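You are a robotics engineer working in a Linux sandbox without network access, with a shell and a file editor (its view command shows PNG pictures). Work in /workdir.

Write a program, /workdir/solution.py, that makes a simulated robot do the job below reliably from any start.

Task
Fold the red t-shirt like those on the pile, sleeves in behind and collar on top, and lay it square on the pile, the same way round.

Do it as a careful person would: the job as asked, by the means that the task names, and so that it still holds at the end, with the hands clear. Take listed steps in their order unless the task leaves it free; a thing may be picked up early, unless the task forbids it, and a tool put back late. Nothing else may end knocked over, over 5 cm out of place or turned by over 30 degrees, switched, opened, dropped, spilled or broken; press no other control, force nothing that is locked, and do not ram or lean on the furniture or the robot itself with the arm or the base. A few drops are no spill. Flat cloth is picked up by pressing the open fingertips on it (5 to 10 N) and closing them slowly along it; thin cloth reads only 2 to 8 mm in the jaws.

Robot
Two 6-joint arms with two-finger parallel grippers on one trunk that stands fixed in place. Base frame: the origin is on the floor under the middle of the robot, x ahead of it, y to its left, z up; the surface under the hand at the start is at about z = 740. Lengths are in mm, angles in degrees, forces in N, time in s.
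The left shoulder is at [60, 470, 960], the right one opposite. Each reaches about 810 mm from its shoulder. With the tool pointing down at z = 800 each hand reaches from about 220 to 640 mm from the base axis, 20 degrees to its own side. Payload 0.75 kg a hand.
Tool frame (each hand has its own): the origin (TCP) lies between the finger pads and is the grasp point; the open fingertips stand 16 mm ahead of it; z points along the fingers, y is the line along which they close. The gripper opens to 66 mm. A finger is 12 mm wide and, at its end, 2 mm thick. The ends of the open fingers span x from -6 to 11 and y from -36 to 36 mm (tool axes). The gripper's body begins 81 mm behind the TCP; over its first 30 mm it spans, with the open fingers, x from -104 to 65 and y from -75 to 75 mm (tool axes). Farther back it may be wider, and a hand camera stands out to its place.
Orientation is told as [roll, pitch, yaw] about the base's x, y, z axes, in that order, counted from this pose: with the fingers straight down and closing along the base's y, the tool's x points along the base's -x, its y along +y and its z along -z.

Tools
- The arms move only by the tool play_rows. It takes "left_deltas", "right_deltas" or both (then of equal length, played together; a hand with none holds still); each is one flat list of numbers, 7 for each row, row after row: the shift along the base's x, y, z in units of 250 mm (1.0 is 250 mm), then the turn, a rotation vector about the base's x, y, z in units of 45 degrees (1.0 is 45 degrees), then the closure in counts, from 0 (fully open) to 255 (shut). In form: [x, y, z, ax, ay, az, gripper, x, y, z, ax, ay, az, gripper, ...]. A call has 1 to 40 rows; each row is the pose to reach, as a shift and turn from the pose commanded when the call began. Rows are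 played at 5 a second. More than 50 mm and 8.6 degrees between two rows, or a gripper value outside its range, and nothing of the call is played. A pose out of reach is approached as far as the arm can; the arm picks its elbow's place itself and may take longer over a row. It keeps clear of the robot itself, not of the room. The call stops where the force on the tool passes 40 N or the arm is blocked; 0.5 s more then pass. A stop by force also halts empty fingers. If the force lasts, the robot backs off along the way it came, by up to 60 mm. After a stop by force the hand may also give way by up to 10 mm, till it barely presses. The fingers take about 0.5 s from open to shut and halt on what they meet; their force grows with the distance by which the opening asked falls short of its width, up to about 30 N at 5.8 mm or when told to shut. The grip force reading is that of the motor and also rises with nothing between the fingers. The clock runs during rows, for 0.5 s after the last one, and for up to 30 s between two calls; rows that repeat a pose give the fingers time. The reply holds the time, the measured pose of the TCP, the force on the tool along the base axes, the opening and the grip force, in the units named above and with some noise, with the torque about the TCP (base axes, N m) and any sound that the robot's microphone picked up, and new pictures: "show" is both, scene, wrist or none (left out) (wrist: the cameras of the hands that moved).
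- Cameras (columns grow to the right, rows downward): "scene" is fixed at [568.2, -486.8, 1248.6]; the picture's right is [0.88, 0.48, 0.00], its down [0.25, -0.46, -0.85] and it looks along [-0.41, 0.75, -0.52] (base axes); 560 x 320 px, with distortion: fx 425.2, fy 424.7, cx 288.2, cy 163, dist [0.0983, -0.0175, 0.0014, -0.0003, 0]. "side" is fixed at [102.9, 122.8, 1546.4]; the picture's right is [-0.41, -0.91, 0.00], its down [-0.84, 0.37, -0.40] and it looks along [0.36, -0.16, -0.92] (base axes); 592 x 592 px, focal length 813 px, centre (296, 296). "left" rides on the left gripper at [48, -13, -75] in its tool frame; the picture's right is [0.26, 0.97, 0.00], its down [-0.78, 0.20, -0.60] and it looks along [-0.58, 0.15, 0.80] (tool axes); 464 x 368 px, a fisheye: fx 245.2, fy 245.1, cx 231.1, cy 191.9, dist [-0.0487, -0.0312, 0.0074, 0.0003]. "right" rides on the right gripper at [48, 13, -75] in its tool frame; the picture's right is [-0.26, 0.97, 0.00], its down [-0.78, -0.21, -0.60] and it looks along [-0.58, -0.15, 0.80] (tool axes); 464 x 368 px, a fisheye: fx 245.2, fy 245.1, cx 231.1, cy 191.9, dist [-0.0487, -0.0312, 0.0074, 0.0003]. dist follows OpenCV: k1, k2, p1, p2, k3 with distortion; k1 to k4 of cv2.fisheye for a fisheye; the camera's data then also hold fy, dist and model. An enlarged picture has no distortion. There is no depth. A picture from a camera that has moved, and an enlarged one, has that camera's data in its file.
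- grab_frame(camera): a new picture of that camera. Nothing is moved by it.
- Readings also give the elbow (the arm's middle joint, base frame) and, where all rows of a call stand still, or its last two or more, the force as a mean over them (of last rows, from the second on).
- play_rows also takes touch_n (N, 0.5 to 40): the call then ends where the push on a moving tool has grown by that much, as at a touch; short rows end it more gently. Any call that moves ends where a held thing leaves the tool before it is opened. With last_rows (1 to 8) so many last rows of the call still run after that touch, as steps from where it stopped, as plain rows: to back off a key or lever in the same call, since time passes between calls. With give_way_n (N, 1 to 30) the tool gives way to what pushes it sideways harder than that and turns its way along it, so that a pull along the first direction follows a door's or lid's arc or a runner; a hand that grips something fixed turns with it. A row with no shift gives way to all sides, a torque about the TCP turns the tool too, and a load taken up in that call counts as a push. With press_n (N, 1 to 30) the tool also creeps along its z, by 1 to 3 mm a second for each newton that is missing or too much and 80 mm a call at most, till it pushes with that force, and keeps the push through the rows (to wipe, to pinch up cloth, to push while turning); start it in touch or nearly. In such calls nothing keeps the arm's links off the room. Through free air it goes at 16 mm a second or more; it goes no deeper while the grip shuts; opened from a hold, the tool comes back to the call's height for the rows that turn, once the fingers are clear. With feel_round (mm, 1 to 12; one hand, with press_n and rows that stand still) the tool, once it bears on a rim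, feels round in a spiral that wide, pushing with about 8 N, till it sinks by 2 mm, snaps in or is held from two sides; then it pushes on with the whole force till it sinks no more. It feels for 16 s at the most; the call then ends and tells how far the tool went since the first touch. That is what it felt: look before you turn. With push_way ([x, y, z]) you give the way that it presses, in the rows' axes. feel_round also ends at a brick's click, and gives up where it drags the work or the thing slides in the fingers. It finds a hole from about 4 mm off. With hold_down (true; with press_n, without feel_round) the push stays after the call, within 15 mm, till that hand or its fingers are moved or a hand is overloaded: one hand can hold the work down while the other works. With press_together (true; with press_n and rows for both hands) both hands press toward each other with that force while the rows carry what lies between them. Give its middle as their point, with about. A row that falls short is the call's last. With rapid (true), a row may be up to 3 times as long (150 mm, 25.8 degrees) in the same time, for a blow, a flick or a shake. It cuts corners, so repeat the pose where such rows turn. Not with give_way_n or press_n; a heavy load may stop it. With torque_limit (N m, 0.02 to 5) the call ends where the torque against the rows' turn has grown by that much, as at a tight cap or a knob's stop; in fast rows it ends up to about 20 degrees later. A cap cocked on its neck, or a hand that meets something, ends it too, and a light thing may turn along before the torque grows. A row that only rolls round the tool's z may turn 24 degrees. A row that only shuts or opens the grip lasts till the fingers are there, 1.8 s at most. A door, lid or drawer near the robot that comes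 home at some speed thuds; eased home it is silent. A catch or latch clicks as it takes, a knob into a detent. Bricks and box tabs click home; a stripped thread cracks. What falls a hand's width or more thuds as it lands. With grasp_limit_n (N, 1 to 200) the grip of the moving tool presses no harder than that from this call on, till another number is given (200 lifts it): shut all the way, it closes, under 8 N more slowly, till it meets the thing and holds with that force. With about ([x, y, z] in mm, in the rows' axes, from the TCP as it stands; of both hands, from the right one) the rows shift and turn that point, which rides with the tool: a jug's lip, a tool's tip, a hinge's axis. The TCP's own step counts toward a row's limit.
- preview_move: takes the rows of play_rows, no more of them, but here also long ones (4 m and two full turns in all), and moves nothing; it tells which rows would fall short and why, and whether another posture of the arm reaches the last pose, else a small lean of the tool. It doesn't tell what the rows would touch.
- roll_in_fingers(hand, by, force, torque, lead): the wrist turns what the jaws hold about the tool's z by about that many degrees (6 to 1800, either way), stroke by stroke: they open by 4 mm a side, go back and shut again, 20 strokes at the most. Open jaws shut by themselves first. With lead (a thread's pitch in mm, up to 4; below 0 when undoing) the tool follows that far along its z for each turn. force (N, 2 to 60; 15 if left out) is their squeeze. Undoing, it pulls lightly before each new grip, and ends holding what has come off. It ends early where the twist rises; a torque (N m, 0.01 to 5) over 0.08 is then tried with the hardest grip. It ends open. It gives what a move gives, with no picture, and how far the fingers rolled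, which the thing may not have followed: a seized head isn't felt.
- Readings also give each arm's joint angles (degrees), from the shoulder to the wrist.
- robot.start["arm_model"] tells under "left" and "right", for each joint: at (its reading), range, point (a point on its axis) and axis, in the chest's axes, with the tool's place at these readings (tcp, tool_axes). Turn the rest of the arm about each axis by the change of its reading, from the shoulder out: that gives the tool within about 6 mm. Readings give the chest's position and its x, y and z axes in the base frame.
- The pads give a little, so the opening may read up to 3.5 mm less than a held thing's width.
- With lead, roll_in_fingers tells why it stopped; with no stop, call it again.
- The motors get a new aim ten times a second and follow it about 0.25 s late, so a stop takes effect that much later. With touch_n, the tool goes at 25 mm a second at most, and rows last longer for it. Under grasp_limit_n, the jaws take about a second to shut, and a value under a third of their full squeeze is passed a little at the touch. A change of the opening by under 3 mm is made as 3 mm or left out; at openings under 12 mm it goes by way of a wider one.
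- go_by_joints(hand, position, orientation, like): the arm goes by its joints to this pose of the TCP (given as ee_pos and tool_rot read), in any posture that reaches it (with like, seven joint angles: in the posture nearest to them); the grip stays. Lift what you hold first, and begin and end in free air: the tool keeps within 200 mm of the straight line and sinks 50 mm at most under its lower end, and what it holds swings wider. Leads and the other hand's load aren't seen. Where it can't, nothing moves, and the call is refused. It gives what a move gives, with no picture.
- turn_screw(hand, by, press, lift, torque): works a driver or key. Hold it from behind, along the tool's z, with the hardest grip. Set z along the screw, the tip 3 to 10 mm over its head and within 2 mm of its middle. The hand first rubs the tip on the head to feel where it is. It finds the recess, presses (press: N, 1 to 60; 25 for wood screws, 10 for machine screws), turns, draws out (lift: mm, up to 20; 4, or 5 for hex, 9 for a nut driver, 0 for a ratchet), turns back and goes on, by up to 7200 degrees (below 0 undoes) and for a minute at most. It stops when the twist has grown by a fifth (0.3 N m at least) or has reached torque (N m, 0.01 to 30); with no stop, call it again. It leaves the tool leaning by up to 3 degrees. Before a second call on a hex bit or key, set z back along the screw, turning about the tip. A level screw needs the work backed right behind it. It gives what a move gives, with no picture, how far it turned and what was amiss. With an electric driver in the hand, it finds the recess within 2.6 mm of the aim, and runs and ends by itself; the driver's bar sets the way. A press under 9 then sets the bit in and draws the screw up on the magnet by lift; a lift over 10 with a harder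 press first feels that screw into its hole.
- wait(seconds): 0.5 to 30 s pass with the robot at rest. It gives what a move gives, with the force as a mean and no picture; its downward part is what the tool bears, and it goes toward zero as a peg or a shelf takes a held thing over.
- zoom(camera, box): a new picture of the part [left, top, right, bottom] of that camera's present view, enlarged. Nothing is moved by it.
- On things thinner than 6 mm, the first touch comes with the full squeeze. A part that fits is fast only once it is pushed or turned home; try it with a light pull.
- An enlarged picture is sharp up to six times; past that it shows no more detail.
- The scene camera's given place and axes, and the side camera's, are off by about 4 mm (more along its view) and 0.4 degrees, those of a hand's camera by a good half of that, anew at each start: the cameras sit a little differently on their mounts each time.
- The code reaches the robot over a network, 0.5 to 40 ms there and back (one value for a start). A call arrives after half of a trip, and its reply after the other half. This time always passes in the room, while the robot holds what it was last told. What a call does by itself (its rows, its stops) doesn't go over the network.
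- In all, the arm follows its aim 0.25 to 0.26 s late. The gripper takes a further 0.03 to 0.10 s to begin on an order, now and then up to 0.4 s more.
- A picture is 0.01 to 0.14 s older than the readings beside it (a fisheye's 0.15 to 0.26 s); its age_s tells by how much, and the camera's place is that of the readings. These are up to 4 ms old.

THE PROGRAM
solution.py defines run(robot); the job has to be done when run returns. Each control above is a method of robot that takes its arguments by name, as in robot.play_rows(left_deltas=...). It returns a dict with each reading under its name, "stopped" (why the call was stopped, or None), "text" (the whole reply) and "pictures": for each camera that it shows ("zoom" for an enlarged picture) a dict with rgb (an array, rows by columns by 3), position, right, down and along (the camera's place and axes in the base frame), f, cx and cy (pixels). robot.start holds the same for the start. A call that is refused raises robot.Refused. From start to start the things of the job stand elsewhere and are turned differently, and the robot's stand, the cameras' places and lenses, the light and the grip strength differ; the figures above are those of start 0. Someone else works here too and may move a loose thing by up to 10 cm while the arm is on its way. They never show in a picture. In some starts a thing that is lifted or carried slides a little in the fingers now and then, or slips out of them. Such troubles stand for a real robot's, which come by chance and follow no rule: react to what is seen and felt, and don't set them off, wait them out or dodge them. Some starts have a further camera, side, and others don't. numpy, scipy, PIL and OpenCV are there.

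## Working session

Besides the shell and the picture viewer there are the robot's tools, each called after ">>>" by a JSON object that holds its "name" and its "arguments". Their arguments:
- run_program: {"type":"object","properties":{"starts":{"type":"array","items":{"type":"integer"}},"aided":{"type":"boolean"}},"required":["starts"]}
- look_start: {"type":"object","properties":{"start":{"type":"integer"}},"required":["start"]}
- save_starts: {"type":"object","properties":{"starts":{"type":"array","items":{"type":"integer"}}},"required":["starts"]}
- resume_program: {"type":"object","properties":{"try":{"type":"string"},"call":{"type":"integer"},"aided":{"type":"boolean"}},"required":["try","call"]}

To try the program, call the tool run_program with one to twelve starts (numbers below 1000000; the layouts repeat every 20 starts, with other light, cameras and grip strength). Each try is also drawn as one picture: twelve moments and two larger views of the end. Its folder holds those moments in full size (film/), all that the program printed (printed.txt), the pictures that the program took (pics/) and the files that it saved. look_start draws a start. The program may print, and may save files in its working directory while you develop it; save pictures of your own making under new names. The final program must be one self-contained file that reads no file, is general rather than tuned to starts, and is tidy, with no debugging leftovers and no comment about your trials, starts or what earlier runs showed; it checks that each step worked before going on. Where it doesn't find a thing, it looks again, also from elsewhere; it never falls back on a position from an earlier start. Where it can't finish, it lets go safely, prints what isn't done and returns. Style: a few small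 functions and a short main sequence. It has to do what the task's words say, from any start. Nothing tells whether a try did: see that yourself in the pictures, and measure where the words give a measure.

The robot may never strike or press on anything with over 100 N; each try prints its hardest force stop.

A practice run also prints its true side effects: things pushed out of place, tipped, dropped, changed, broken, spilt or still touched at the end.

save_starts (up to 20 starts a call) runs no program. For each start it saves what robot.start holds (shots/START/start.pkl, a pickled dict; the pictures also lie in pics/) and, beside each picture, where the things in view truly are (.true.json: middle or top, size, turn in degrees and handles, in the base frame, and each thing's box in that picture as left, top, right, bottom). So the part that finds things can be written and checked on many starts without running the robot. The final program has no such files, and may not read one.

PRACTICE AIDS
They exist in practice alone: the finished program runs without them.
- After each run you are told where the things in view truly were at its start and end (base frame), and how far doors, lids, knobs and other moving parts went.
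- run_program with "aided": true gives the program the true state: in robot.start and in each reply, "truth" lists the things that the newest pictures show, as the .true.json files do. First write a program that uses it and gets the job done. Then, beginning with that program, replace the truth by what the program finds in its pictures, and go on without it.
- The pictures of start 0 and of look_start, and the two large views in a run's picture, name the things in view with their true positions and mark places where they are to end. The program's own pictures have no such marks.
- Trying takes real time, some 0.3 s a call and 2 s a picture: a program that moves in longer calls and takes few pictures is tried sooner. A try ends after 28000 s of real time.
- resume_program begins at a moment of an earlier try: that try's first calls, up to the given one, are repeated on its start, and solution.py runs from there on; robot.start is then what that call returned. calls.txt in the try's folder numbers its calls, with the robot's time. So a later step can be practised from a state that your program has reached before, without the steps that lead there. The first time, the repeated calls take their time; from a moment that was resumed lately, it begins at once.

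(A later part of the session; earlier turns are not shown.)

```bash
cd /workdir; cat dev/a_base.py
```

```text
import re
from contextlib import suppress
from dataclasses import dataclass

import cv2
import numpy as np
from scipy.optimize import least_squares
from scipy.spatial.transform import Rotation as Rot

HANDS = ('left', 'right')
SIDE = {'left': 1, 'right': -1}
OTHER = {'left': 'right', 'right': 'left'}
TABLE, PILE_TOP = 741.0, 800.0
PLATFORM_X, PLATFORM_Z = 180.0, 832.0      # front edge of the robot's own stand
FINGERS_DOWN = Rot.from_matrix(np.diag([-1.0, 1.0, -1.0]))
KEEP = np.nan
EMPTY = 0.6                                # fingers that read less hold nothing
UP = np.array([0.0, 0.0, 1.0])
TIP, WRIST, FOREARM = 16.0, 216.0, 292.0   # TCP to fingertips, fingertips to wrist, wrist to elbow

# Half the outline of a T-shirt, hem to neck: (along from the hem, across from the middle).
HALF_SHIRT = np.array([(0, 166), (265, 166), (247, 205), (343, 260), (407, 143),
                       (444, 50), (436, 29), (433, 0)], float)
# The same for a folded one, from its middle, and its length and width.
HALF_FOLDED = np.array([(-114.5, 84), (92, 94.5), (114.5, 48), (106, 28), (103, 0)])
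FOLDED = np.array([229.0, 189.0])
CREASE = 85.0                              # from the shirt's middle to where a side is folded
TRAILING = 158.0                           # a towed packet swings about a point this far behind the hand


class Trouble(Exception):
    """A step did not work."""


# ---------------------------------------------------------------- geometry

def vec(*values):
    return np.array(values, float)


def unit(v):
    return v / (np.linalg.norm(v) + 1e-9)


def at(xy, height=0.0):
    return vec(xy[0], xy[1], TABLE + height)


def turned(v, angle):
    c, s = np.cos(np.radians(angle)), np.sin(np.radians(angle))
    return np.asarray(v, float) @ np.array([[c, s], [-s, c]])


def place(pose, points):
    """Points of a thing's own frame in the base frame; pose is (x, y, degrees)."""
    return turned(points, pose[2]) + pose[:2]


def heading(v):
    return np.degrees(np.arctan2(v[1], v[0]))


def joined(right, left):
    """A counter-clockwise outline from its two halves."""
    return np.r_[right * (1, -1), left[-2::-1]]


def wrapped(angle):
    return (angle + 180) % 360 - 180


# ---------------------------------------------------------------- arms

def shoulder(hand):
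    return vec(60, 470 * SIDE[hand], 960)


def swing(hand, tip):
    """How the arm is swung about its upright axis to be at this place."""
    return Rot.from_euler('z', heading(tip - shoulder(hand)), degrees=True)


def fingers(rot):
    return (rot * FINGERS_DOWN).apply([0, 0, 1])


def leaning(lean):
    """The turn that tips the wrist along `lean`, by as many degrees as that is long."""
    return Rot.from_rotvec(np.radians(lean) @ np.array([[0, 1, 0], [-1, 0, 0]]))


def to(tip=(KEEP,) * 3, yaw=KEEP, lean=(KEEP,) * 2, gap=KEEP, rows=1):
    """A waypoint of a hand's fingertips, reached in `rows` rows or more."""
    return np.r_[tip, yaw, lean, gap, rows]


class Arms:
    """Both arms, driven by waypoints."""

    def __init__(self, robot):
        self.robot = robot
        self.reading = robot.start
        self.fixed_cameras = [c for c in robot.start['pictures'] if c not in HANDS]
        self.skew = {h: Rot.identity() for h in HANDS}     # true turn of a tool against its reading
        self.sent = {h: (self.tip(h), self.rot(h)) for h in HANDS}
        self.aim = {h: np.r_[self.tip(h), self.rot(h).as_euler('zyx', degrees=True)[0], 0, 0, self.gap(h)]
                    for h in HANDS}

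    def rot(self, hand):
        return Rot.from_euler('xyz', self.reading[hand + '_tool_rot'], degrees=True)

    def tip(self, hand):
        return vec(*self.reading[hand + '_ee_pos']) + TIP * fingers(self.rot(hand))

    def gap(self, hand):
        return self.reading[hand + '_finger_gap']

    def push(self, hand):
        return self.reading[hand + '_wrist_force'][2]

    def lag(self, hand):
        return self.tip(hand) - self.aim[hand][:3]

    def skew_at(self, hand, tip):
        return swing(hand, tip) * self.skew[hand] * swing(hand, tip).inv()

    def reaching(self, hand, tip, lean, way):
        """`lean`, with as much added along `way` as the arm needs to get the fingertips to tip."""
        leans = lean + np.arange(0, 45, 0.25)[:, None] * way
        x, y, up = (tip - shoulder(hand) - WRIST * fingers(self.skew_at(hand, tip).inv() * leaning(leans))).T
        out = np.maximum(np.hypot(x, y), 400)
        beyond = np.maximum(np.hypot(out, up) - 582, np.hypot(out - 299, np.minimum(up - 60, 0)) - FOREARM)
        return leans[np.argmin(np.maximum(beyond, 0))]

    def posture(self, hand, aim):
        """Fingertips and turn of the tool for an aim, leaning clear of the stand and into reach."""
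        tip, yaw, lean = aim[:3], aim[3], aim[4:6].copy()
        crowding = PLATFORM_X + 86 - tip[0] - max(tip[2] - TABLE - 25, 0)
        lean[0] = max(lean[0], 0.42 * crowding)
        lean = self.reaching(hand, tip, lean, unit((shoulder(hand) - tip)[:2]))
        return tip, self.skew_at(hand, tip).inv() * leaning(lean) * Rot.from_euler('z', yaw, degrees=True)

    def rows(self, paths):
        """For each hand, the aims of rows that are short enough and lead through its waypoints."""
        aims = {h: [self.aim[h]] for h in paths}
        for waypoints in zip(*paths.values()):
            goals = {h: np.where(np.isnan(w[:7]), aims[h][-1], w[:7]) for h, w in zip(paths, waypoints)}
            count = int(np.ceil(max(w[7] for w in waypoints)))
            while True:
                steps = {h: np.linspace(aims[h][-1], goals[h], count + 1) for h in paths}
                poses = [[self.sent[h] if len(aims[h]) == 1 else self.posture(h, steps[h][0])]
                         + [self.posture(h, aim) for aim in steps[h][1:]] for h in paths]
                longest = max(max(np.linalg.norm(b[0] - a[0]) / 45, np.degrees((b[1] * a[1].inv()).magnitude()) / 8.3)
                              for row in poses for a, b in zip(row, row[1:]))
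                if longest < 1 or count > 60:
                    break
                count = max(count + 1, int(count * longest))
            for h in paths:
                aims[h] += list(steps[h][1:])
        return {h: aims[h][1:] for h in paths}

    def deltas(self, hand, aims):
        tip0, rot0 = self.sent[hand]
        flat = []
        for aim in aims:
            tip, rot = self.posture(hand, aim)
            flat += ((tip - tip0 - TIP * (fingers(rot) - fingers(rot0))) / 250).tolist()
            flat += (np.degrees((rot * rot0.inv()).as_rotvec()) / 45).tolist()
            flat.append(int(round(255 * (1 - np.clip(aim[6], 0, 66) / 66))))
        return flat

    def move(self, paths, holding=()):
        """Plays the hands' waypoints together; those in `holding` must keep their cloth."""
        for _ in range(8):
            rows = self.rows(paths)
            done = self.play({h: rows[h][:40] for h in rows})
            if holding and (self.reading['stopped'] or min(self.gap(h) for h in holding) < EMPTY):
                raise Trouble('the cloth slipped from the fingers')
            paths = {h: [np.r_[aim, 1] for aim in rows[h][done:]] for h in rows}
            if not any(paths.values()):
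                return
        raise Trouble('an arm could not follow its way')

    def play(self, aims):
        """One call. Gives the number of rows that are done with."""
        self.reading = self.robot.play_rows(**{h + '_deltas': self.deltas(h, aims[h]) for h in aims})
        stop, text = self.reading['stopped'], self.reading['text']
        cut = re.search(r'(?:stopped in|as far as the arm can:) row (\d+)', text)
        for h in aims:
            self.aim[h] = aims[h][:int(cut[1]) if cut else None][-1]
            self.sent[h] = (self.tip(h), self.rot(h)) if stop or cut else self.posture(h, self.aim[h])
        if stop and 'left the tool' not in text:
            raise Trouble(f'an arm was stopped ({stop})')
        return int(cut[1]) - bool(stop) if cut else len(aims[h])

    def picture(self, camera):
        pic = dict(self.robot.grab_frame(camera=camera)['pictures'][camera])
        if camera in HANDS:
            pic.update(hand=camera, tip=self.tip(camera))
            pic = moved_camera(pic, np.r_[0, 0, 0, self.skew_at(camera, pic['tip']).as_rotvec()])
        pic['map'] = cloth_map(pic['rgb'])
        return pic


# ---------------------------------------------------------------- seeing

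def cloth_map(rgb):
    """Per pixel: +1 on red cloth, -1 on the bare top, 0 on what is dark, such as the robot."""
    rgb = cv2.GaussianBlur(rgb.astype(np.float32), (0, 0), 0.7) + 4
    red = np.log(rgb) @ np.float32([1, -1.5, 0.5])
    lit = rgb[..., 0] > 0.42 * np.percentile(rgb[..., 0], 85)
    low, high = np.percentile(red[lit], [3, 97])
    for _ in range(6):
        split = low + np.clip((high - low) / 2, 0.13, 0.24)
        above = red[lit] > split
        low, high = np.median(red[lit][~above]), np.median(red[lit][above]) if above.any() else high
    return (np.clip((red - split) / (0.6 * (split - low)), -1, 1) * lit).astype(np.float32)


def moved_camera(pic, change):
    """The picture with its camera shifted by change[:3] and turned by change[3:]."""
    turn = Rot.from_rotvec(change[3:]).as_matrix()
    pivot = np.asarray(pic.get('tip', pic['position']), float)
    return {**pic, 'position': pivot + turn @ (pic['position'] - pivot) + change[:3],
            **{axis: turn @ pic[axis] for axis in ('right', 'down', 'along')}}


def camera_axes(pic):
    return np.array([pic['right'], pic['down'], pic['along']], float)


def pixels(pic, points):
    x, y, z = np.moveaxis((points - pic['position']) @ camera_axes(pic).T, -1, 0)
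    off_axis = np.hypot(x, y) + 1e-9
    angle = np.arctan2(off_axis, z)
    if pic.get('model') == 'fisheye':
        scale = angle * np.polyval([*pic['dist'][3::-1], 1], angle ** 2) / off_axis
        x, y, seen = x * scale, y * scale, angle < 1.05
    else:
        k1, k2, p1, p2, k3 = pic.get('dist', np.zeros(5))
        x, y, seen = x / np.maximum(z, 1), y / np.maximum(z, 1), angle < 0.85
        r2 = x * x + y * y
        scale = np.polyval([k3, k2, k1, 1], r2)
        x, y = (x * scale + 2 * p1 * x * y + p2 * (r2 + 2 * x * x),
                y * scale + 2 * p2 * x * y + p1 * (r2 + 2 * y * y))
    cx, _, cz = pic['position']
    over_stand = points[..., 0] + (cx - points[..., 0]) * (PLATFORM_Z - points[..., 2]) / (cz - points[..., 2])
    seen &= (over_stand > PLATFORM_X + 4) | (cx > PLATFORM_X)
    u, v = pic['f'] * x + pic['cx'] - 0.5, pic.get('fy', pic['f']) * y + pic['cy'] - 0.5
    return np.where(seen, u, -9).astype(np.float32), v.astype(np.float32)


def cloth_at(pic, xy, z):
    """The cloth map at a 2-D array of places at height z; 0 where the camera doesn't see."""
    points = np.dstack([xy, np.broadcast_to(z, xy.shape[:2])])
    return cv2.remap(pic['map'], *pixels(pic, points), cv2.INTER_LINEAR)


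def rim(polygon, counts=None, spacing=12.0):
    """Points along a counter-clockwise polygon, their outward normals and their number per side."""
    sides = np.roll(polygon, -1, 0) - polygon
    lengths = np.linalg.norm(sides, axis=1)
    if counts is None:
        counts = np.maximum(np.round(lengths / spacing).astype(int) - 1, 0)
    side = np.repeat(np.arange(len(polygon)), counts)
    share = np.concatenate([np.arange(1, n + 1) / (n + 1) for n in counts])
    normals = sides[:, ::-1] * (1, -1) / lengths[:, None]
    return polygon[side] + sides[side] * share[:, None], normals[side], counts


def edge_offsets(pic, points, normals, z, span):
    """How far out along each normal the nearest edge of cloth lies; nan where none is seen."""
    steps = np.arange(-span - 8, span + 8.5)
    value = cloth_at(pic, points[:, None] + normals[:, None] * steps[:, None], z)
    mean = cv2.blur(value, (7, 1))
    here, beyond = value[:, 8:-8], value[:, 9:-7]
    edge = (mean[:, 3:-13] > 0.6) & (mean[:, 13:-3] < -0.6) & (here >= 0) & (beyond < 0)
    nearest = np.argmin(np.where(edge, abs(steps[8:-8]), np.inf), axis=1)
    offsets = steps[8:-8] + here / np.maximum(here - beyond, 1e-6)
    return np.where(edge.any(1), offsets[np.arange(len(points)), nearest], np.nan)


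def fit(outline, guess, spread, pics, z, spans=(40, 16, 8)):
    """Fits outline(parameters) to the edges in the pictures, with each camera free to sit a
    little off. Gives the parameters, the pictures set right and the share of the rim seen."""
    n, counts = len(guess), rim(outline(guess))[2]
    prior = np.r_[guess, np.zeros(6 * len(pics))]
    scale = np.concatenate([spread] + [[4, 4, 4, .04, .04, .04] if 'hand' in pic else [3, 3, 3, .006, .006, .006]
                                       for pic in pics])

    def unpack(free):
        values = prior + free * scale
        return values[:n], [moved_camera(pic, c) for pic, c in zip(pics, values[n:].reshape(-1, 6))]

    def misses(free, sightings, noise):
        values, views = unpack(free)
        points, normals, _ = rim(outline(values), counts)
        out = [free]
        for view, (seen, rays) in zip(views, sightings):
            rays, eye = rays @ camera_axes(view), view['position']
            hits = eye[:2] + rays[:, :2] * (z - eye[2]) / rays[:, 2:]
            miss = np.sum((hits - points[seen]) * normals[seen], axis=1) / noise
            out.append(0.5 * miss / (1 + miss ** 2) ** 0.25)
        return np.concatenate(out)

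    free = np.zeros(len(prior))
    for span in spans:
        values, views = unpack(free)
        points, normals, _ = rim(outline(values), counts)
        sightings = []
        for view in views:
            offsets = edge_offsets(view, points, normals, z, span)
            seen = np.isfinite(offsets)
            hits = np.c_[(points + normals * offsets[:, None])[seen], np.full(seen.sum(), z)]
            sightings.append((seen, (hits - view['position']) @ camera_axes(view).T))
        free = least_squares(misses, free, args=(sightings, span / 8), max_nfev=15).x
    return (*unpack(free), np.any([seen for seen, _ in sightings], axis=0).mean())


def rough_pose(shape, pics, z, box, angles):
    """The pose in box (x0, x1, y0, y1) at which the polygon `shape` best covers red cloth."""
    cell, half = 6.0, 55
    xs, ys = (np.arange(lo - half * cell, hi + half * cell, cell) for lo, hi in (box[:2], box[2:]))
    grid = np.dstack(np.meshgrid(xs, ys))
    top = np.clip(sum(cloth_at(pic, grid, z) for pic in pics), -1, 1)
    middle = (shape.min(0) + shape.max(0)) / 2
    best = (-np.inf, None)
    for angle in angles:
        inside = np.zeros((2 * half + 1,) * 2, np.float32)
        cv2.fillPoly(inside, [np.int32(np.round(turned(shape - middle, angle) / cell + half))], 1)
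        scores = cv2.matchTemplate(top, 2 * inside - cv2.dilate(inside, np.ones((11, 11))), cv2.TM_CCORR)
        _, score, _, (i, j) = cv2.minMaxLoc(scores)
        if score > best[0]:
            best = (score, vec(*(grid[j + half, i + half] - turned(middle, angle)), angle))
    return best[1]


def near_shift(pic, polygon, point, z):
    """How far the outline lies, around this point of it, from where it is thought to be."""
    points, normals, _ = rim(polygon, spacing=4)
    near = np.linalg.norm(points - point, axis=1) < 70
    points, normals, change = points[near], normals[near], np.zeros(3)
    arm = points - point
    effect = np.c_[normals, (arm[:, 0] * normals[:, 1] - arm[:, 1] * normals[:, 0]) / 100]
    for span in (25, 10):
        expected = effect @ change
        offsets = expected + edge_offsets(pic, points + normals * expected[:, None], normals, z, span)
        seen = np.isfinite(offsets)
        if seen.sum() < 5:
            return None
        weight = 1 / (1 + (np.linalg.norm(arm, axis=1) / 25) ** 2)[seen]
        change = least_squares(lambda c: np.r_[(effect[seen] @ c - offsets[seen]) * weight, c / 15],
                               change, loss='soft_l1').x
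    return change[:2]
```

```bash
cd /workdir; cat dev/b_act.py
```

```text
# ---------------------------------------------------------------- the things

def folded_corner(across):
    """Where a side's crease meets the shoulder, which the fold draws down a little."""
    return vec(np.interp(across, HALF_SHIRT[5:2:-1, 1], HALF_SHIRT[5:2:-1, 0]) - 9, across)


class Shirt:
    """The shirt's pose and, for each folded side, its half width at the hem and at the shoulder."""

    def __init__(self, pose, sides):
        self.pose, self.sides = pose, sides

    @property
    def z(self):
        return TABLE + 1 + 1.5 * len(self.sides)

    def shape(self, sides=None):
        halves = {h: HALF_SHIRT for h in HANDS}
        for h, (near, far) in (sides or self.sides).items():
            halves[h] = np.array([(0, near), folded_corner(far), *HALF_SHIRT[5:]])
        return joined(halves['right'], halves['left'])

    def outline(self):
        return place(self.pose, self.shape())

    def locate(self, pics):
        def sides(values):
            return dict(zip(self.sides, values[3:].reshape(-1, 2)))

        pose = rough_pose(self.shape(), pics, self.z, (280, 620, -220, 220), self.pose[2] + np.arange(-40, 41, 5))
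        values, views, seen = fit(lambda v: place(v, self.shape(sides(v))),
                                  np.concatenate([pose, *self.sides.values()]),
                                  np.r_[25, 25, 5, [20, 20] * len(self.sides)], pics, self.z)
        self.pose, self.sides = values[:3], sides(values)
        return views, seen


class Packet:
    """A folded shirt: the pose of its middle, heading for the collar, its size and its height."""

    def __init__(self, pose, z, leeway):
        self.pose, self.size, self.z, self.leeway = pose, vec(*FOLDED, 0), z, leeway

    @staticmethod
    def shape(size):
        half = HALF_FOLDED * size[:2] / FOLDED
        half[0, 1] += size[2]
        return joined(half, half)

    def outline(self):
        return place(self.pose, self.shape(self.size))

    def locate(self, pics):
        (x, y, angle), (far, turn) = self.pose, self.leeway
        pose = rough_pose(self.shape(self.size), pics, self.z, (x - far, x + far, y - far, y + far),
                          angle + np.arange(-turn, turn + 1, 5))
        values, views, seen = fit(lambda v: place(v, self.shape(v[3:])), np.r_[pose, self.size],
                                  vec(25, 25, 5, 15, 15, 8), pics, self.z, (24, 12, 8))
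        self.pose, self.size = values[:3], values[3:]
        return views, seen


def survey(arms, thing):
    """Finds the thing on the table. The unfolded shirt also shows how each tool is truly turned."""
    pics = []
    for (x, y, z), gap, enough in (((300, 200, 1010), 66, 0.88), ((380, 220, 1000), 0, 0.75)):
        arms.move({h: [to((x, y * SIDE[h], z), 0, (0, 0), gap), to(rows=2)] for h in HANDS})
        pics = pics[:2] + [arms.picture(c) for c in (*HANDS, *arms.fixed_cameras)]
        views, seen = thing.locate(pics)
        if seen > enough:
            break
    else:
        raise Trouble('the shirt does not lie as it should')
    if isinstance(thing, Shirt):
        for pic, view in zip(pics[:2], views):
            frame = swing(pic['hand'], pic['tip'])
            change = Rot.from_matrix(camera_axes(view).T @ camera_axes(pic))
            arms.skew[pic['hand']] = frame.inv() * change * frame * arms.skew[pic['hand']]
    return thing


def look_down(arms, xy, height=260, yaw=0, lean=22):
    arms.move({'right': [to(at(xy + vec(3 * lean, 0), height), yaw, (lean, 0), 66), to(rows=2)]})
    return arms.picture('right')


def find_pile(arms):
    """Looks for the pile beside the shirt, then measures it from close by."""
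    for spot in (vec(400, -430), vec(330, -580), vec(480, -330)):
        pile = Packet(vec(*spot, 0), PILE_TOP - 11, (170, 45))
        pics = [look_down(arms, spot)]
        if pile.locate(pics)[1] > 0.4 and pile.pose[1] < -230:
            pics += [look_down(arms, place(pile.pose, near), height, pile.pose[2], 0)
                     for near, height in (((-60, -60), 110), ((0, 0), 180))]
            pile.leeway = (40, 10)
            if pile.locate(pics)[1] > 0.7:
                return pile
    raise Trouble('the pile is not found')


# ---------------------------------------------------------------- handling cloth

@dataclass
class Grip:
    """How a hand pinches a rim. Places and angles are the cloth's own."""
    edge: np.ndarray
    inward: np.ndarray
    yaw: float
    gap: float = 38          # opening of the fingers
    bite: float = 24         # how far inside the rim the inner finger lands
    tilt: float = 4          # lean that sets the outer finger lower
    stay: float = 0          # 0: the fingers close on their middle, 1: on the inner one
    thickness: float = 1     # what a good hold reads at least

    def held(self):
        return self.edge + self.inward * self.bite


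@dataclass
class Flight:
    """How a hand lays what it holds over a crease."""
    arc: float               # height, as a share of the distance to the crease
    landing: float           # height at which it lets go
    beyond: float = 0
    roundness: float = 1.5
    twist: float = 1
    lean: tuple = (0, 0)
    wide: float = 0
    keep: float = 1
    sweep: float = 24
    dx: float = 0


def slide(arms, thing, pose, spots, taut=2, depth=3):
    """Presses shut fingertips on the spots (hand: place on the thing, yaw) and slides it to pose."""
    middle = np.mean([spot for spot, _ in spots.values()], axis=0)
    start, end = place(thing.pose, middle), place(pose, middle)
    end = end + 9 * unit(end - start)
    turn = pose[2] - thing.pose[2]

    def waypoint(h, t, height, rows=1):
        spot, yaw = spots[h]
        spot = spot - middle + unit(spot - middle) * taut * min(1, 6 * t)
        return to(at(start + (end - start) * t + turned(spot, thing.pose[2] + turn * t), height), yaw + turn * t, (0, 0), 0, rows)

    steps = np.linspace(0, 1, int(max(np.linalg.norm(end - start) / 16, abs(turn) / 5, 2)) + 1)
    arms.move({h: [waypoint(h, 0, 110), waypoint(h, 0, 20, 3), waypoint(h, 0, -depth, 2), to()]
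               + [waypoint(h, t, -depth) for t in steps[1:]] + [to(), waypoint(h, 1, 110, 3)] for h in spots})
    thing.pose = pose
    return survey(arms, thing)


def bear_down(arms, hands, force=6):
    """Lowers those of the hands that don't yet press with this force."""
    for _ in range(2):
        light = [h for h in hands if arms.push(h) < force]
        if light:
            arms.move({h: [to(arms.aim[h][:3] - UP * min(force + 3 - arms.push(h), 8), rows=2)] for h in light})


def pinch_once(arms, thing, grips, hover):
    """Looks closely at each rim, presses on it and closes. Gives how far it lay from where thought."""
    edge, inward, half, mid, lean, shifts = {}, {}, {}, {}, {}, {}
    for h, g in grips.items():
        edge[h], inward[h] = place(thing.pose, g.edge), turned(g.inward, thing.pose[2])
        half[h] = turned((g.gap / 2, 0), g.tilt)
        mid[h] = at(edge[h] + inward[h] * (g.bite - half[h][0]), half[h][1])
        along = turned(inward[h], 90)
        along *= np.sign(along @ (shoulder(h) - mid[h])[:2])
        lean[h] = arms.reaching(h, mid[h] - np.r_[along * 6, 12], -inward[h] * g.tilt, along)
    arms.move({h: [to(mid[h] + UP * hover, g.yaw + thing.pose[2], lean[h], g.gap), to(mid[h] + UP * (thing.z - TABLE + 35), rows=2), to(rows=2)]
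               for h, g in grips.items()})
    for h in grips:
        shifts[h] = near_shift(arms.picture(h), thing.outline(), edge[h], thing.z)
        if shifts[h] is None:
            raise Trouble('the rim is not where it was seen')
        mid[h] += np.r_[shifts[h], 0]
    for heights in ((32, 16), (-7,)):
        arms.move({h: [to(mid[h] - arms.lag(h) * (1, 1, 0) + UP * z, rows=2) for z in heights] for h in grips})
    bear_down(arms, grips)
    shut = {h: vec(*(inward[h] * half[h][0] * g.stay), -0.8 * half[h][1]) for h, g in grips.items()}
    arms.move({h: [to(arms.aim[h][:3] + shut[h], gap=0, rows=5), to()] for h in grips})
    arms.move({h: [to(at(mid[h] + shut[h], 10), rows=2)] for h in grips})
    return shifts


def pinch(arms, thing, grips):
    """Pinches till each hand holds its rim, with a deeper bite after a miss."""
    shifts, todo = {}, grips
    for hover, tilt in ((110, -3), (60, 6), (60, 0)):
        shifts.update(pinch_once(arms, thing, todo, hover))
        todo = {h: g for h, g in todo.items() if arms.gap(h) < (g.thickness if tilt else 1)}
        if not todo:
            return shifts
        for h, g in todo.items():
            if arms.gap(h) > EMPTY:
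                let_go(arms, {h: -25 * turned(g.inward, thing.pose[2])}, 40)
            g.gap, g.bite, g.tilt = min(g.gap + 6, 66), g.bite + 4, g.tilt + tilt
    raise Trouble('the cloth could not be pinched')


def let_go(arms, sweeps, rise=100):
    """Opens, sweeps the pinched rim flat and rises."""
    tips = {h: arms.aim[h][:3] + np.r_[sweep, 8] for h, sweep in sweeps.items()}
    arms.move({h: [to(gap=min(arms.gap(h) + 20, 66)), to(tip, rows=3), to(tip + UP * rise, lean=(0, 0), rows=3)] for h, tip in tips.items()})


def mirrored(vector, way):
    return vector - 2 * way * (vector @ way)


def fold(arms, shirt, grips, flights, crease, pose, steps=14, carry=14):
    """Pinches two places of the rim, draws the shirt to pose and lays them over the crease,
    which is given as a point and the way across it."""
    shifts = pinch(arms, shirt, grips)
    way = turned(crease[1], pose[2])
    pull, over, sweeps = {}, {}, {}
    for h, g in grips.items():
        f, inward = flights[h], turned(g.inward, pose[2])
        radius = (crease[0] - g.held()) @ crease[1]
        a = place(pose, g.held() + (0, f.wide * SIDE[h]))
        a, b = a + shifts[h], a + way * (2 * radius + f.beyond) + shifts[h] * f.keep + turned((f.dx, 0), pose[2])
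        yaw, twist = g.yaw + pose[2], 2 * f.twist * wrapped(heading(way) - heading(inward))
        pull[h] = [to(at(a, carry), yaw, (0, 0), rows=max(np.linalg.norm(at(a) - arms.aim[h][:3]) / 20, 2))]
        over[h] = [to(at(a + (b - a) * t, radius * f.arc * (1 - abs(2 * t - 1) ** f.roundness) + carry + (f.landing - carry) * t),
                      yaw + twist * t, vec(*f.lean) * t) for t in np.linspace(0, 1, steps + 1)[1:]]
        sweeps[h] = -f.sweep * mirrored(inward, way)
    arms.move(pull, holding=grips)
    shirt.pose = pose
    try:
        arms.move(over, holding=grips)
    except Trouble:
        arms.move(pull)
        raise
    let_go(arms, sweeps)


def fold_side(arms, shirt, hand):
    """Folds that hand's side of the shirt, with its sleeve, onto the back."""
    s, other = SIDE[hand], OTHER[hand]
    if shirt.sides:
        slide(arms, shirt, vec(229, -112 * s, 0), {other: (vec(320, -10), 0), hand: (vec(70, -8), 0)})
    else:
        slide(arms, shirt, vec(228, -100 * s, 0), {other: (vec(325, -170 * s), 0), hand: (vec(70, -75 * s), 0)})
    cuff = HALF_SHIRT[2:4] * (1, s)
    along = unit(cuff[1] - cuff[0])
    grips = {hand: Grip(cuff[0] + P['s'] * (cuff[1] - cuff[0]), turned(along, -90 * s), heading(along)),
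             other: Grip(vec(26, s * HALF_SHIRT[0, 1]), vec(0, -s), 0)}
    flights = {hand: Flight(P['arc1'], 19 + 5 * len(shirt.sides), beyond=P['b1'], twist=P['tw1'], dx=P['dx1']),
               other: Flight(0.8, 16, beyond=-2, lean=(0, -25 * s))}
    fold(arms, shirt, grips, flights, (vec(0, s * CREASE), vec(0, -s)), vec(203, 0, 0))
    return survey(arms, Shirt(shirt.pose, {**shirt.sides, hand: vec(CREASE, CREASE)}))


def fold_collar(arms, shirt):
    """Lays the shoulders onto the hem, along the strip's own middle line."""
    hem_offset, top_offset = (shirt.sides['left'] - shirt.sides['right']) / 2
    axis = unit(vec(420, top_offset - hem_offset))
    pose = vec(*place(shirt.pose, axis * (245 - shirt.pose[0])), shirt.pose[2])
    grips, flights = {}, {}
    for h, s in SIDE.items():
        slant = 33 * s - shirt.pose[2]
        grips[h] = Grip(folded_corner(shirt.sides[h][1]) * (1, s), turned((-1, 0), slant), 90 * s + slant,
                        gap=P['kgap'], bite=P['kbite'], stay=0.4, thickness=2.2)
        flights[h] = Flight(P['karc'], P['kland'], beyond=P['kb'], roundness=2, twist=0.6, lean=(0, 15 * s), wide=P['kwide'], keep=0.5)
    fold(arms, shirt, grips, flights, (vec(0, hem_offset) + 216 * axis, -axis), pose, 22, 18)
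    return survey(arms, Packet(vec(*place(pose, (100, hem_offset)), pose[2] + 180), TABLE + 12, (70, 25)))


def turn_round(arms, packet):
    """Turns the packet across, pressing on opposite corners, so that a crease corner faces the right arm."""
    pose = vec(470, -30, 87)
    halfway = (packet.pose[2] + pose[2]) / 2
    corners = np.array([(-1, -1), (1, -1), (1, 1), (-1, 1)]) * (FOLDED / 2 - (40, 26)) - (6, 0)
    corner = min(corners, key=lambda c: abs(wrapped(heading(c) + halfway - 85)))
    yaw = wrapped(heading(corner) + packet.pose[2] - 90)
    return slide(arms, packet, pose, {'left': (corner, yaw), 'right': (-corner - (12, 0), yaw)}, taut=3, depth=0)


def trail(start, end, held, count=50):
    """Plans how to tow a packet by its point `held`, so that it trails from pose start to pose end.
    It swings round on the table, so as to go up the pile as straight as the arm's reach allows."""
    share = (np.arange(count) + 0.5) / count
    corner = place(end, FOLDED / 2)

    def follow(plan):
        length = plan[0] * 100
        steer = np.interp(share, np.linspace(0, 1, len(plan) - 1), plan[1:])
        turns = np.sin(steer) * length / count / TRAILING
        ways = np.radians(start[2] + heading(held)) + np.cumsum(turns) - turns / 2 + steer
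        path = place(start, held) + np.cumsum(np.c_[np.cos(ways), np.sin(ways)], axis=0) * length / count
        return path, start[2] + np.degrees(np.cumsum(turns)), np.degrees(steer), length * (share[-1] - share)

    def flaws(plan):
        path, angles, steer, to_go = follow(plan)
        reach = np.linalg.norm(path - shoulder('right')[:2], axis=1)
        before, aside = turned(path - corner, -end[2] - heading(FOLDED)).T
        return np.r_[path[-1] - place(end, held + unit(held) * P['cb']), 2 * (angles[-1] - end[2] - P['ca']),
                     np.maximum(reach - 715, 0) / 5, 3 * np.diff(plan[1:]), plan[0] / 2,
                     (steer / np.interp(to_go, (220, 400), (P['near'], P['far']))) ** 3,
                     np.minimum(aside, 0) / 20 * np.exp(-(before / 50) ** 2)]

    plans = [least_squares(flaws, np.r_[length, np.linspace(first, -0.8, 6), -0.4, -0.2, -0.2]) for length, first in ((6, 0), (9, 0.8))]
    path, angles, steer, to_go = follow(min(plans, key=lambda plan: plan.cost).x)
    rest = to_go[np.argmin(np.linalg.norm(path - corner, axis=1))]
    heights = np.interp(to_go, (0, rest * P['cpeak'], rest + 20, rest + 140), (PILE_TOP - TABLE + P['cland'], P['ch'], P['h0'], 14))
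    P['steer'], P['k'] = steer, np.argmin(np.linalg.norm(path - corner, axis=1))
    return [at(p, z) for p, z in zip(path, heights)], angles


def stack(arms, packet):
    """Takes the packet by a corner of its crease and tows it up onto the pile."""
    pile = find_pile(arms)
    grip = Grip(packet.shape(packet.size)[0], unit(vec(1, 1)), -45, gap=58, bite=44, tilt=P['ctilt'], stay=0.3, thickness=4)
    pinch(arms, packet, {'right': grip})
    tips, angles = trail(packet.pose, pile.pose, grip.held())
    note('tow', packet.pose, pile.pose, grip.held(), P['steer'][::5], 'turn at corner', angles[P['k']] - pile.pose[2])
    try:
        arms.move({'right': [to(tip, grip.yaw + angle, (0, 0)) for tip, angle in zip(tips, angles)]}, holding=['right'])
    except Trouble:
        angle = arms.aim['right'][3] - grip.yaw
        packet.pose = vec(*(arms.tip('right')[:2] - turned(grip.held(), angle)), angle)
        raise
    let_go(arms, {'right': -32 * turned(grip.inward, pile.pose[2])})
    return pile


def check_pile(arms, pile):
    """From above, the pile must have its former outline."""
    top = Packet(pile.pose, PILE_TOP + 6, (40, 15))
    seen = top.locate([look_down(arms, pile.pose[:2]), look_down(arms, pile.pose[:2], 200, pile.pose[2], 0)])[1]
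    if seen < 0.7 or np.linalg.norm(top.outline() - pile.outline(), axis=1).max() > 30:
        raise Trouble('it does not lie square on the pile')


# ---------------------------------------------------------------- the job

def stand_clear(arms):
    """Lets go where the hands are and raises them."""
    arms.move({h: [to(gap=max(arms.aim[h][6], 24), rows=2), to((KEEP, KEEP, max(arms.aim[h][2], 920)), rows=4)] for h in HANDS})


def insist(step, arms, thing, *details):
    """Does a step. After a mishap it lets go and, if the thing still lies as before, begins anew."""
    for _ in range(2):
        try:
            return step(arms, thing, *details)
        except Trouble as trouble:
            print(f'{step.__name__}: {trouble}; trying again')
            stand_clear(arms)
            survey(arms, thing)
    return step(arms, thing, *details)


def run(robot):
    arms, undone = Arms(robot), 'The shirt is not folded'
    try:
        shirt = survey(arms, Shirt(vec(200, 0, 0), {}))
        shirt = insist(fold_side, arms, shirt, 'right')
        shirt = insist(fold_side, arms, shirt, 'left')
        packet = insist(fold_collar, arms, shirt)
        undone = 'The shirt is folded but not stacked as it should be'
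        packet = insist(turn_round, arms, packet)
        check_pile(arms, insist(stack, arms, packet))
        print('The shirt is folded and lies on the pile.')
    except (Trouble, robot.Refused) as trouble:
        print(f'{undone}: {trouble}.')
        with suppress(Trouble, robot.Refused):
            stand_clear(arms)
```

```bash
cd /workdir; cat dev/c_dev.py dev/e13.py dev/mk.py
```

```text
import time, builtins, traceback, sys
np.set_printoptions(precision=1, suppress=True, linewidth=220)
def note(*a):
    with open('log.txt','a') as f: builtins.print(*a,file=f)
def snap(arms,*cams):
    for c in cams:
        if c in HANDS or c in arms.fixed_cameras: arms.picture(c)
T0=time.time(); TR={}
def truth(arms,which):
    if which!='folded' and 'red' in TR: t=TR['red']; note('TRUE red',{k:t[k] for k in t if k not in('name','box')})
    if which!='red' and 'top' in TR: t=TR['top']; note('TRUE top',t['centre'],t['yaw']+90,t['tilt'])
_picture=Arms.picture
def picture(s,camera):
    g=s.robot.grab_frame
    class R:
        def grab_frame(_,camera):
            r=g(camera=camera)
            for t in r.get('truth') or []:
                if t['name'].startswith('red'): TR['red']=t
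                if t['name'].startswith('folded') and t['centre'][2]>783: TR['top']=t
            return r
    real=s.robot; s.robot=R()
    try: return _picture(s,camera)
    finally: s.robot=real
Arms.picture=picture
_play=Arms.play
def play(s,aims):
    try: return _play(s,aims)
    finally:
        l=s.reading; fr=sys._getframe(2)
        for h in aims: note(f"  {fr.f_code.co_name}:{fr.f_lineno} t={l['time_s']:.1f}/{time.time()-T0:.0f} {h[0]} aim={s.aim[h][:6]} lag={s.lag(h)} F={l[h+'_wrist_force']} gap={s.gap(h)}")
        x=[x for x in l['text'].split('\n') if x and not x.startswith(('left_','right_','time_s','chest','left joints','right joints'))]
        if x: note('   >>',l['stopped'],x)
Arms.play=play
def _logged(cls):
    loc=cls.locate
    def locate(s,pics):
        v,seen=loc(s,pics); note('survey' if s.z<770 else 'pile',s.pose,getattr(s,'sides',None),getattr(s,'size',None),'seen',round(seen,2)); truth(None,'red' if s.z<770 else 'folded'); return v,seen
    cls.locate=locate
_logged(Shirt); _logged(Packet)
_po=pinch_once
def pinch_once(arms,thing,grips,hover):
    r=_po(arms,thing,grips,hover)
    for h in grips: note('pinch',h,arms.gap(h),'shift',r[h],'lean',arms.aim[h][4:6],'skew',np.degrees(arms.skew[h].as_rotvec()))
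    return r
def variant(robot): return VARIANT.get(tuple(int(round(v)) for v in robot.start['pictures']['scene']['position'][:2]),0)
P={}

def print(*a): note('PRINT',*a); builtins.print(*a)
_run=run
def run(robot):
    v=VAR[variant(robot)]; P.update(BASE); P.update(v); note(v)
    if P.get('noside'):
        _i=Arms.__init__
        def init(s,r):
            _i(s,r); s.fixed_cameras=[c for c in s.fixed_cameras if c!='side']
        Arms.__init__=init
        _p=Arms.picture
        def pic(s,c):
            r=_p(s,c)
            if c=='scene': _p(s,'side')
            return r
        Arms.picture=pic
    try: _run(robot)
    except Exception: note(traceback.format_exc()); print('CRASH')
_cp=check_pile
def check_pile(arms,pile):
    try: _cp(arms,pile)
    finally:
        truth(arms,'both')
        arms.move({'right':[to(at(pile.pose[:2]+turned((-40,-130),pile.pose[2]),170),pile.pose[2]+90,turned((0,-25),pile.pose[2])),to(rows=2)]}); snap(arms,'right')
BASE=dict(s=0.7,arc1=0.65,b1=-4,tw1=1,dx1=0,kgap=52,kbite=38,karc=0.95,kland=32,kb=24,kwide=4,
  ctilt=10,cland=14,cb=15,ca=-3,near=19,far=62,h0=100,ch=120,cpeak=0.55)
S=[dict(s=0.6),dict(s=0.72),dict(s=0.84),dict(s=0.6,tw1=1.4),dict(s=0.72,dx1=10,b1=-8),dict(s=0.72,arc1=0.85)]
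T=[dict(),dict(h0=112,ch=132),dict(h0=105,ch=110,kb=32),dict(h0=100,ch=135,cpeak=0.4,kwide=0)]
VAR=[dict(S[i%6],**T[i%4],**({'noside':1} if i%3==0 else {})) for i in range(12)]
import sys,pickle
# mk.py lib exp starts...
lib,exp=sys.argv[1:3]; keys={}
for n,i in enumerate(sys.argv[3:]):
    s=pickle.load(open(f'/workdir/shots/{i}/start.pkl','rb')); keys[tuple(int(round(v)) for v in s['pictures']['scene']['position'][:2])]=n
open('/workdir/solution.py','w').write(''.join(open('/workdir/dev/'+l).read()+'\n' for l in lib.split(','))+f'\nVARIANT={keys!r}\n'+open('/workdir/dev/'+exp).read())
```

```bash
cd /workdir; python3 dev/mk.py a_base.py,b_act.py,c_dev.py e13.py 0 1 2 5 6 8 9 11 13 14 16 18; cd dev; timeout 300 python3 mock.py 2 | tail -5; timeout 300 python3 mock.py 11 | tail -5
```

```text
The shirt is folded and lies on the pile.
2 time 120 calls 89 pile [ 305. -353.    1.]
The shirt is folded and lies on the pile.
11 time 120 calls 89 pile [ 404. -440.   27.]
```

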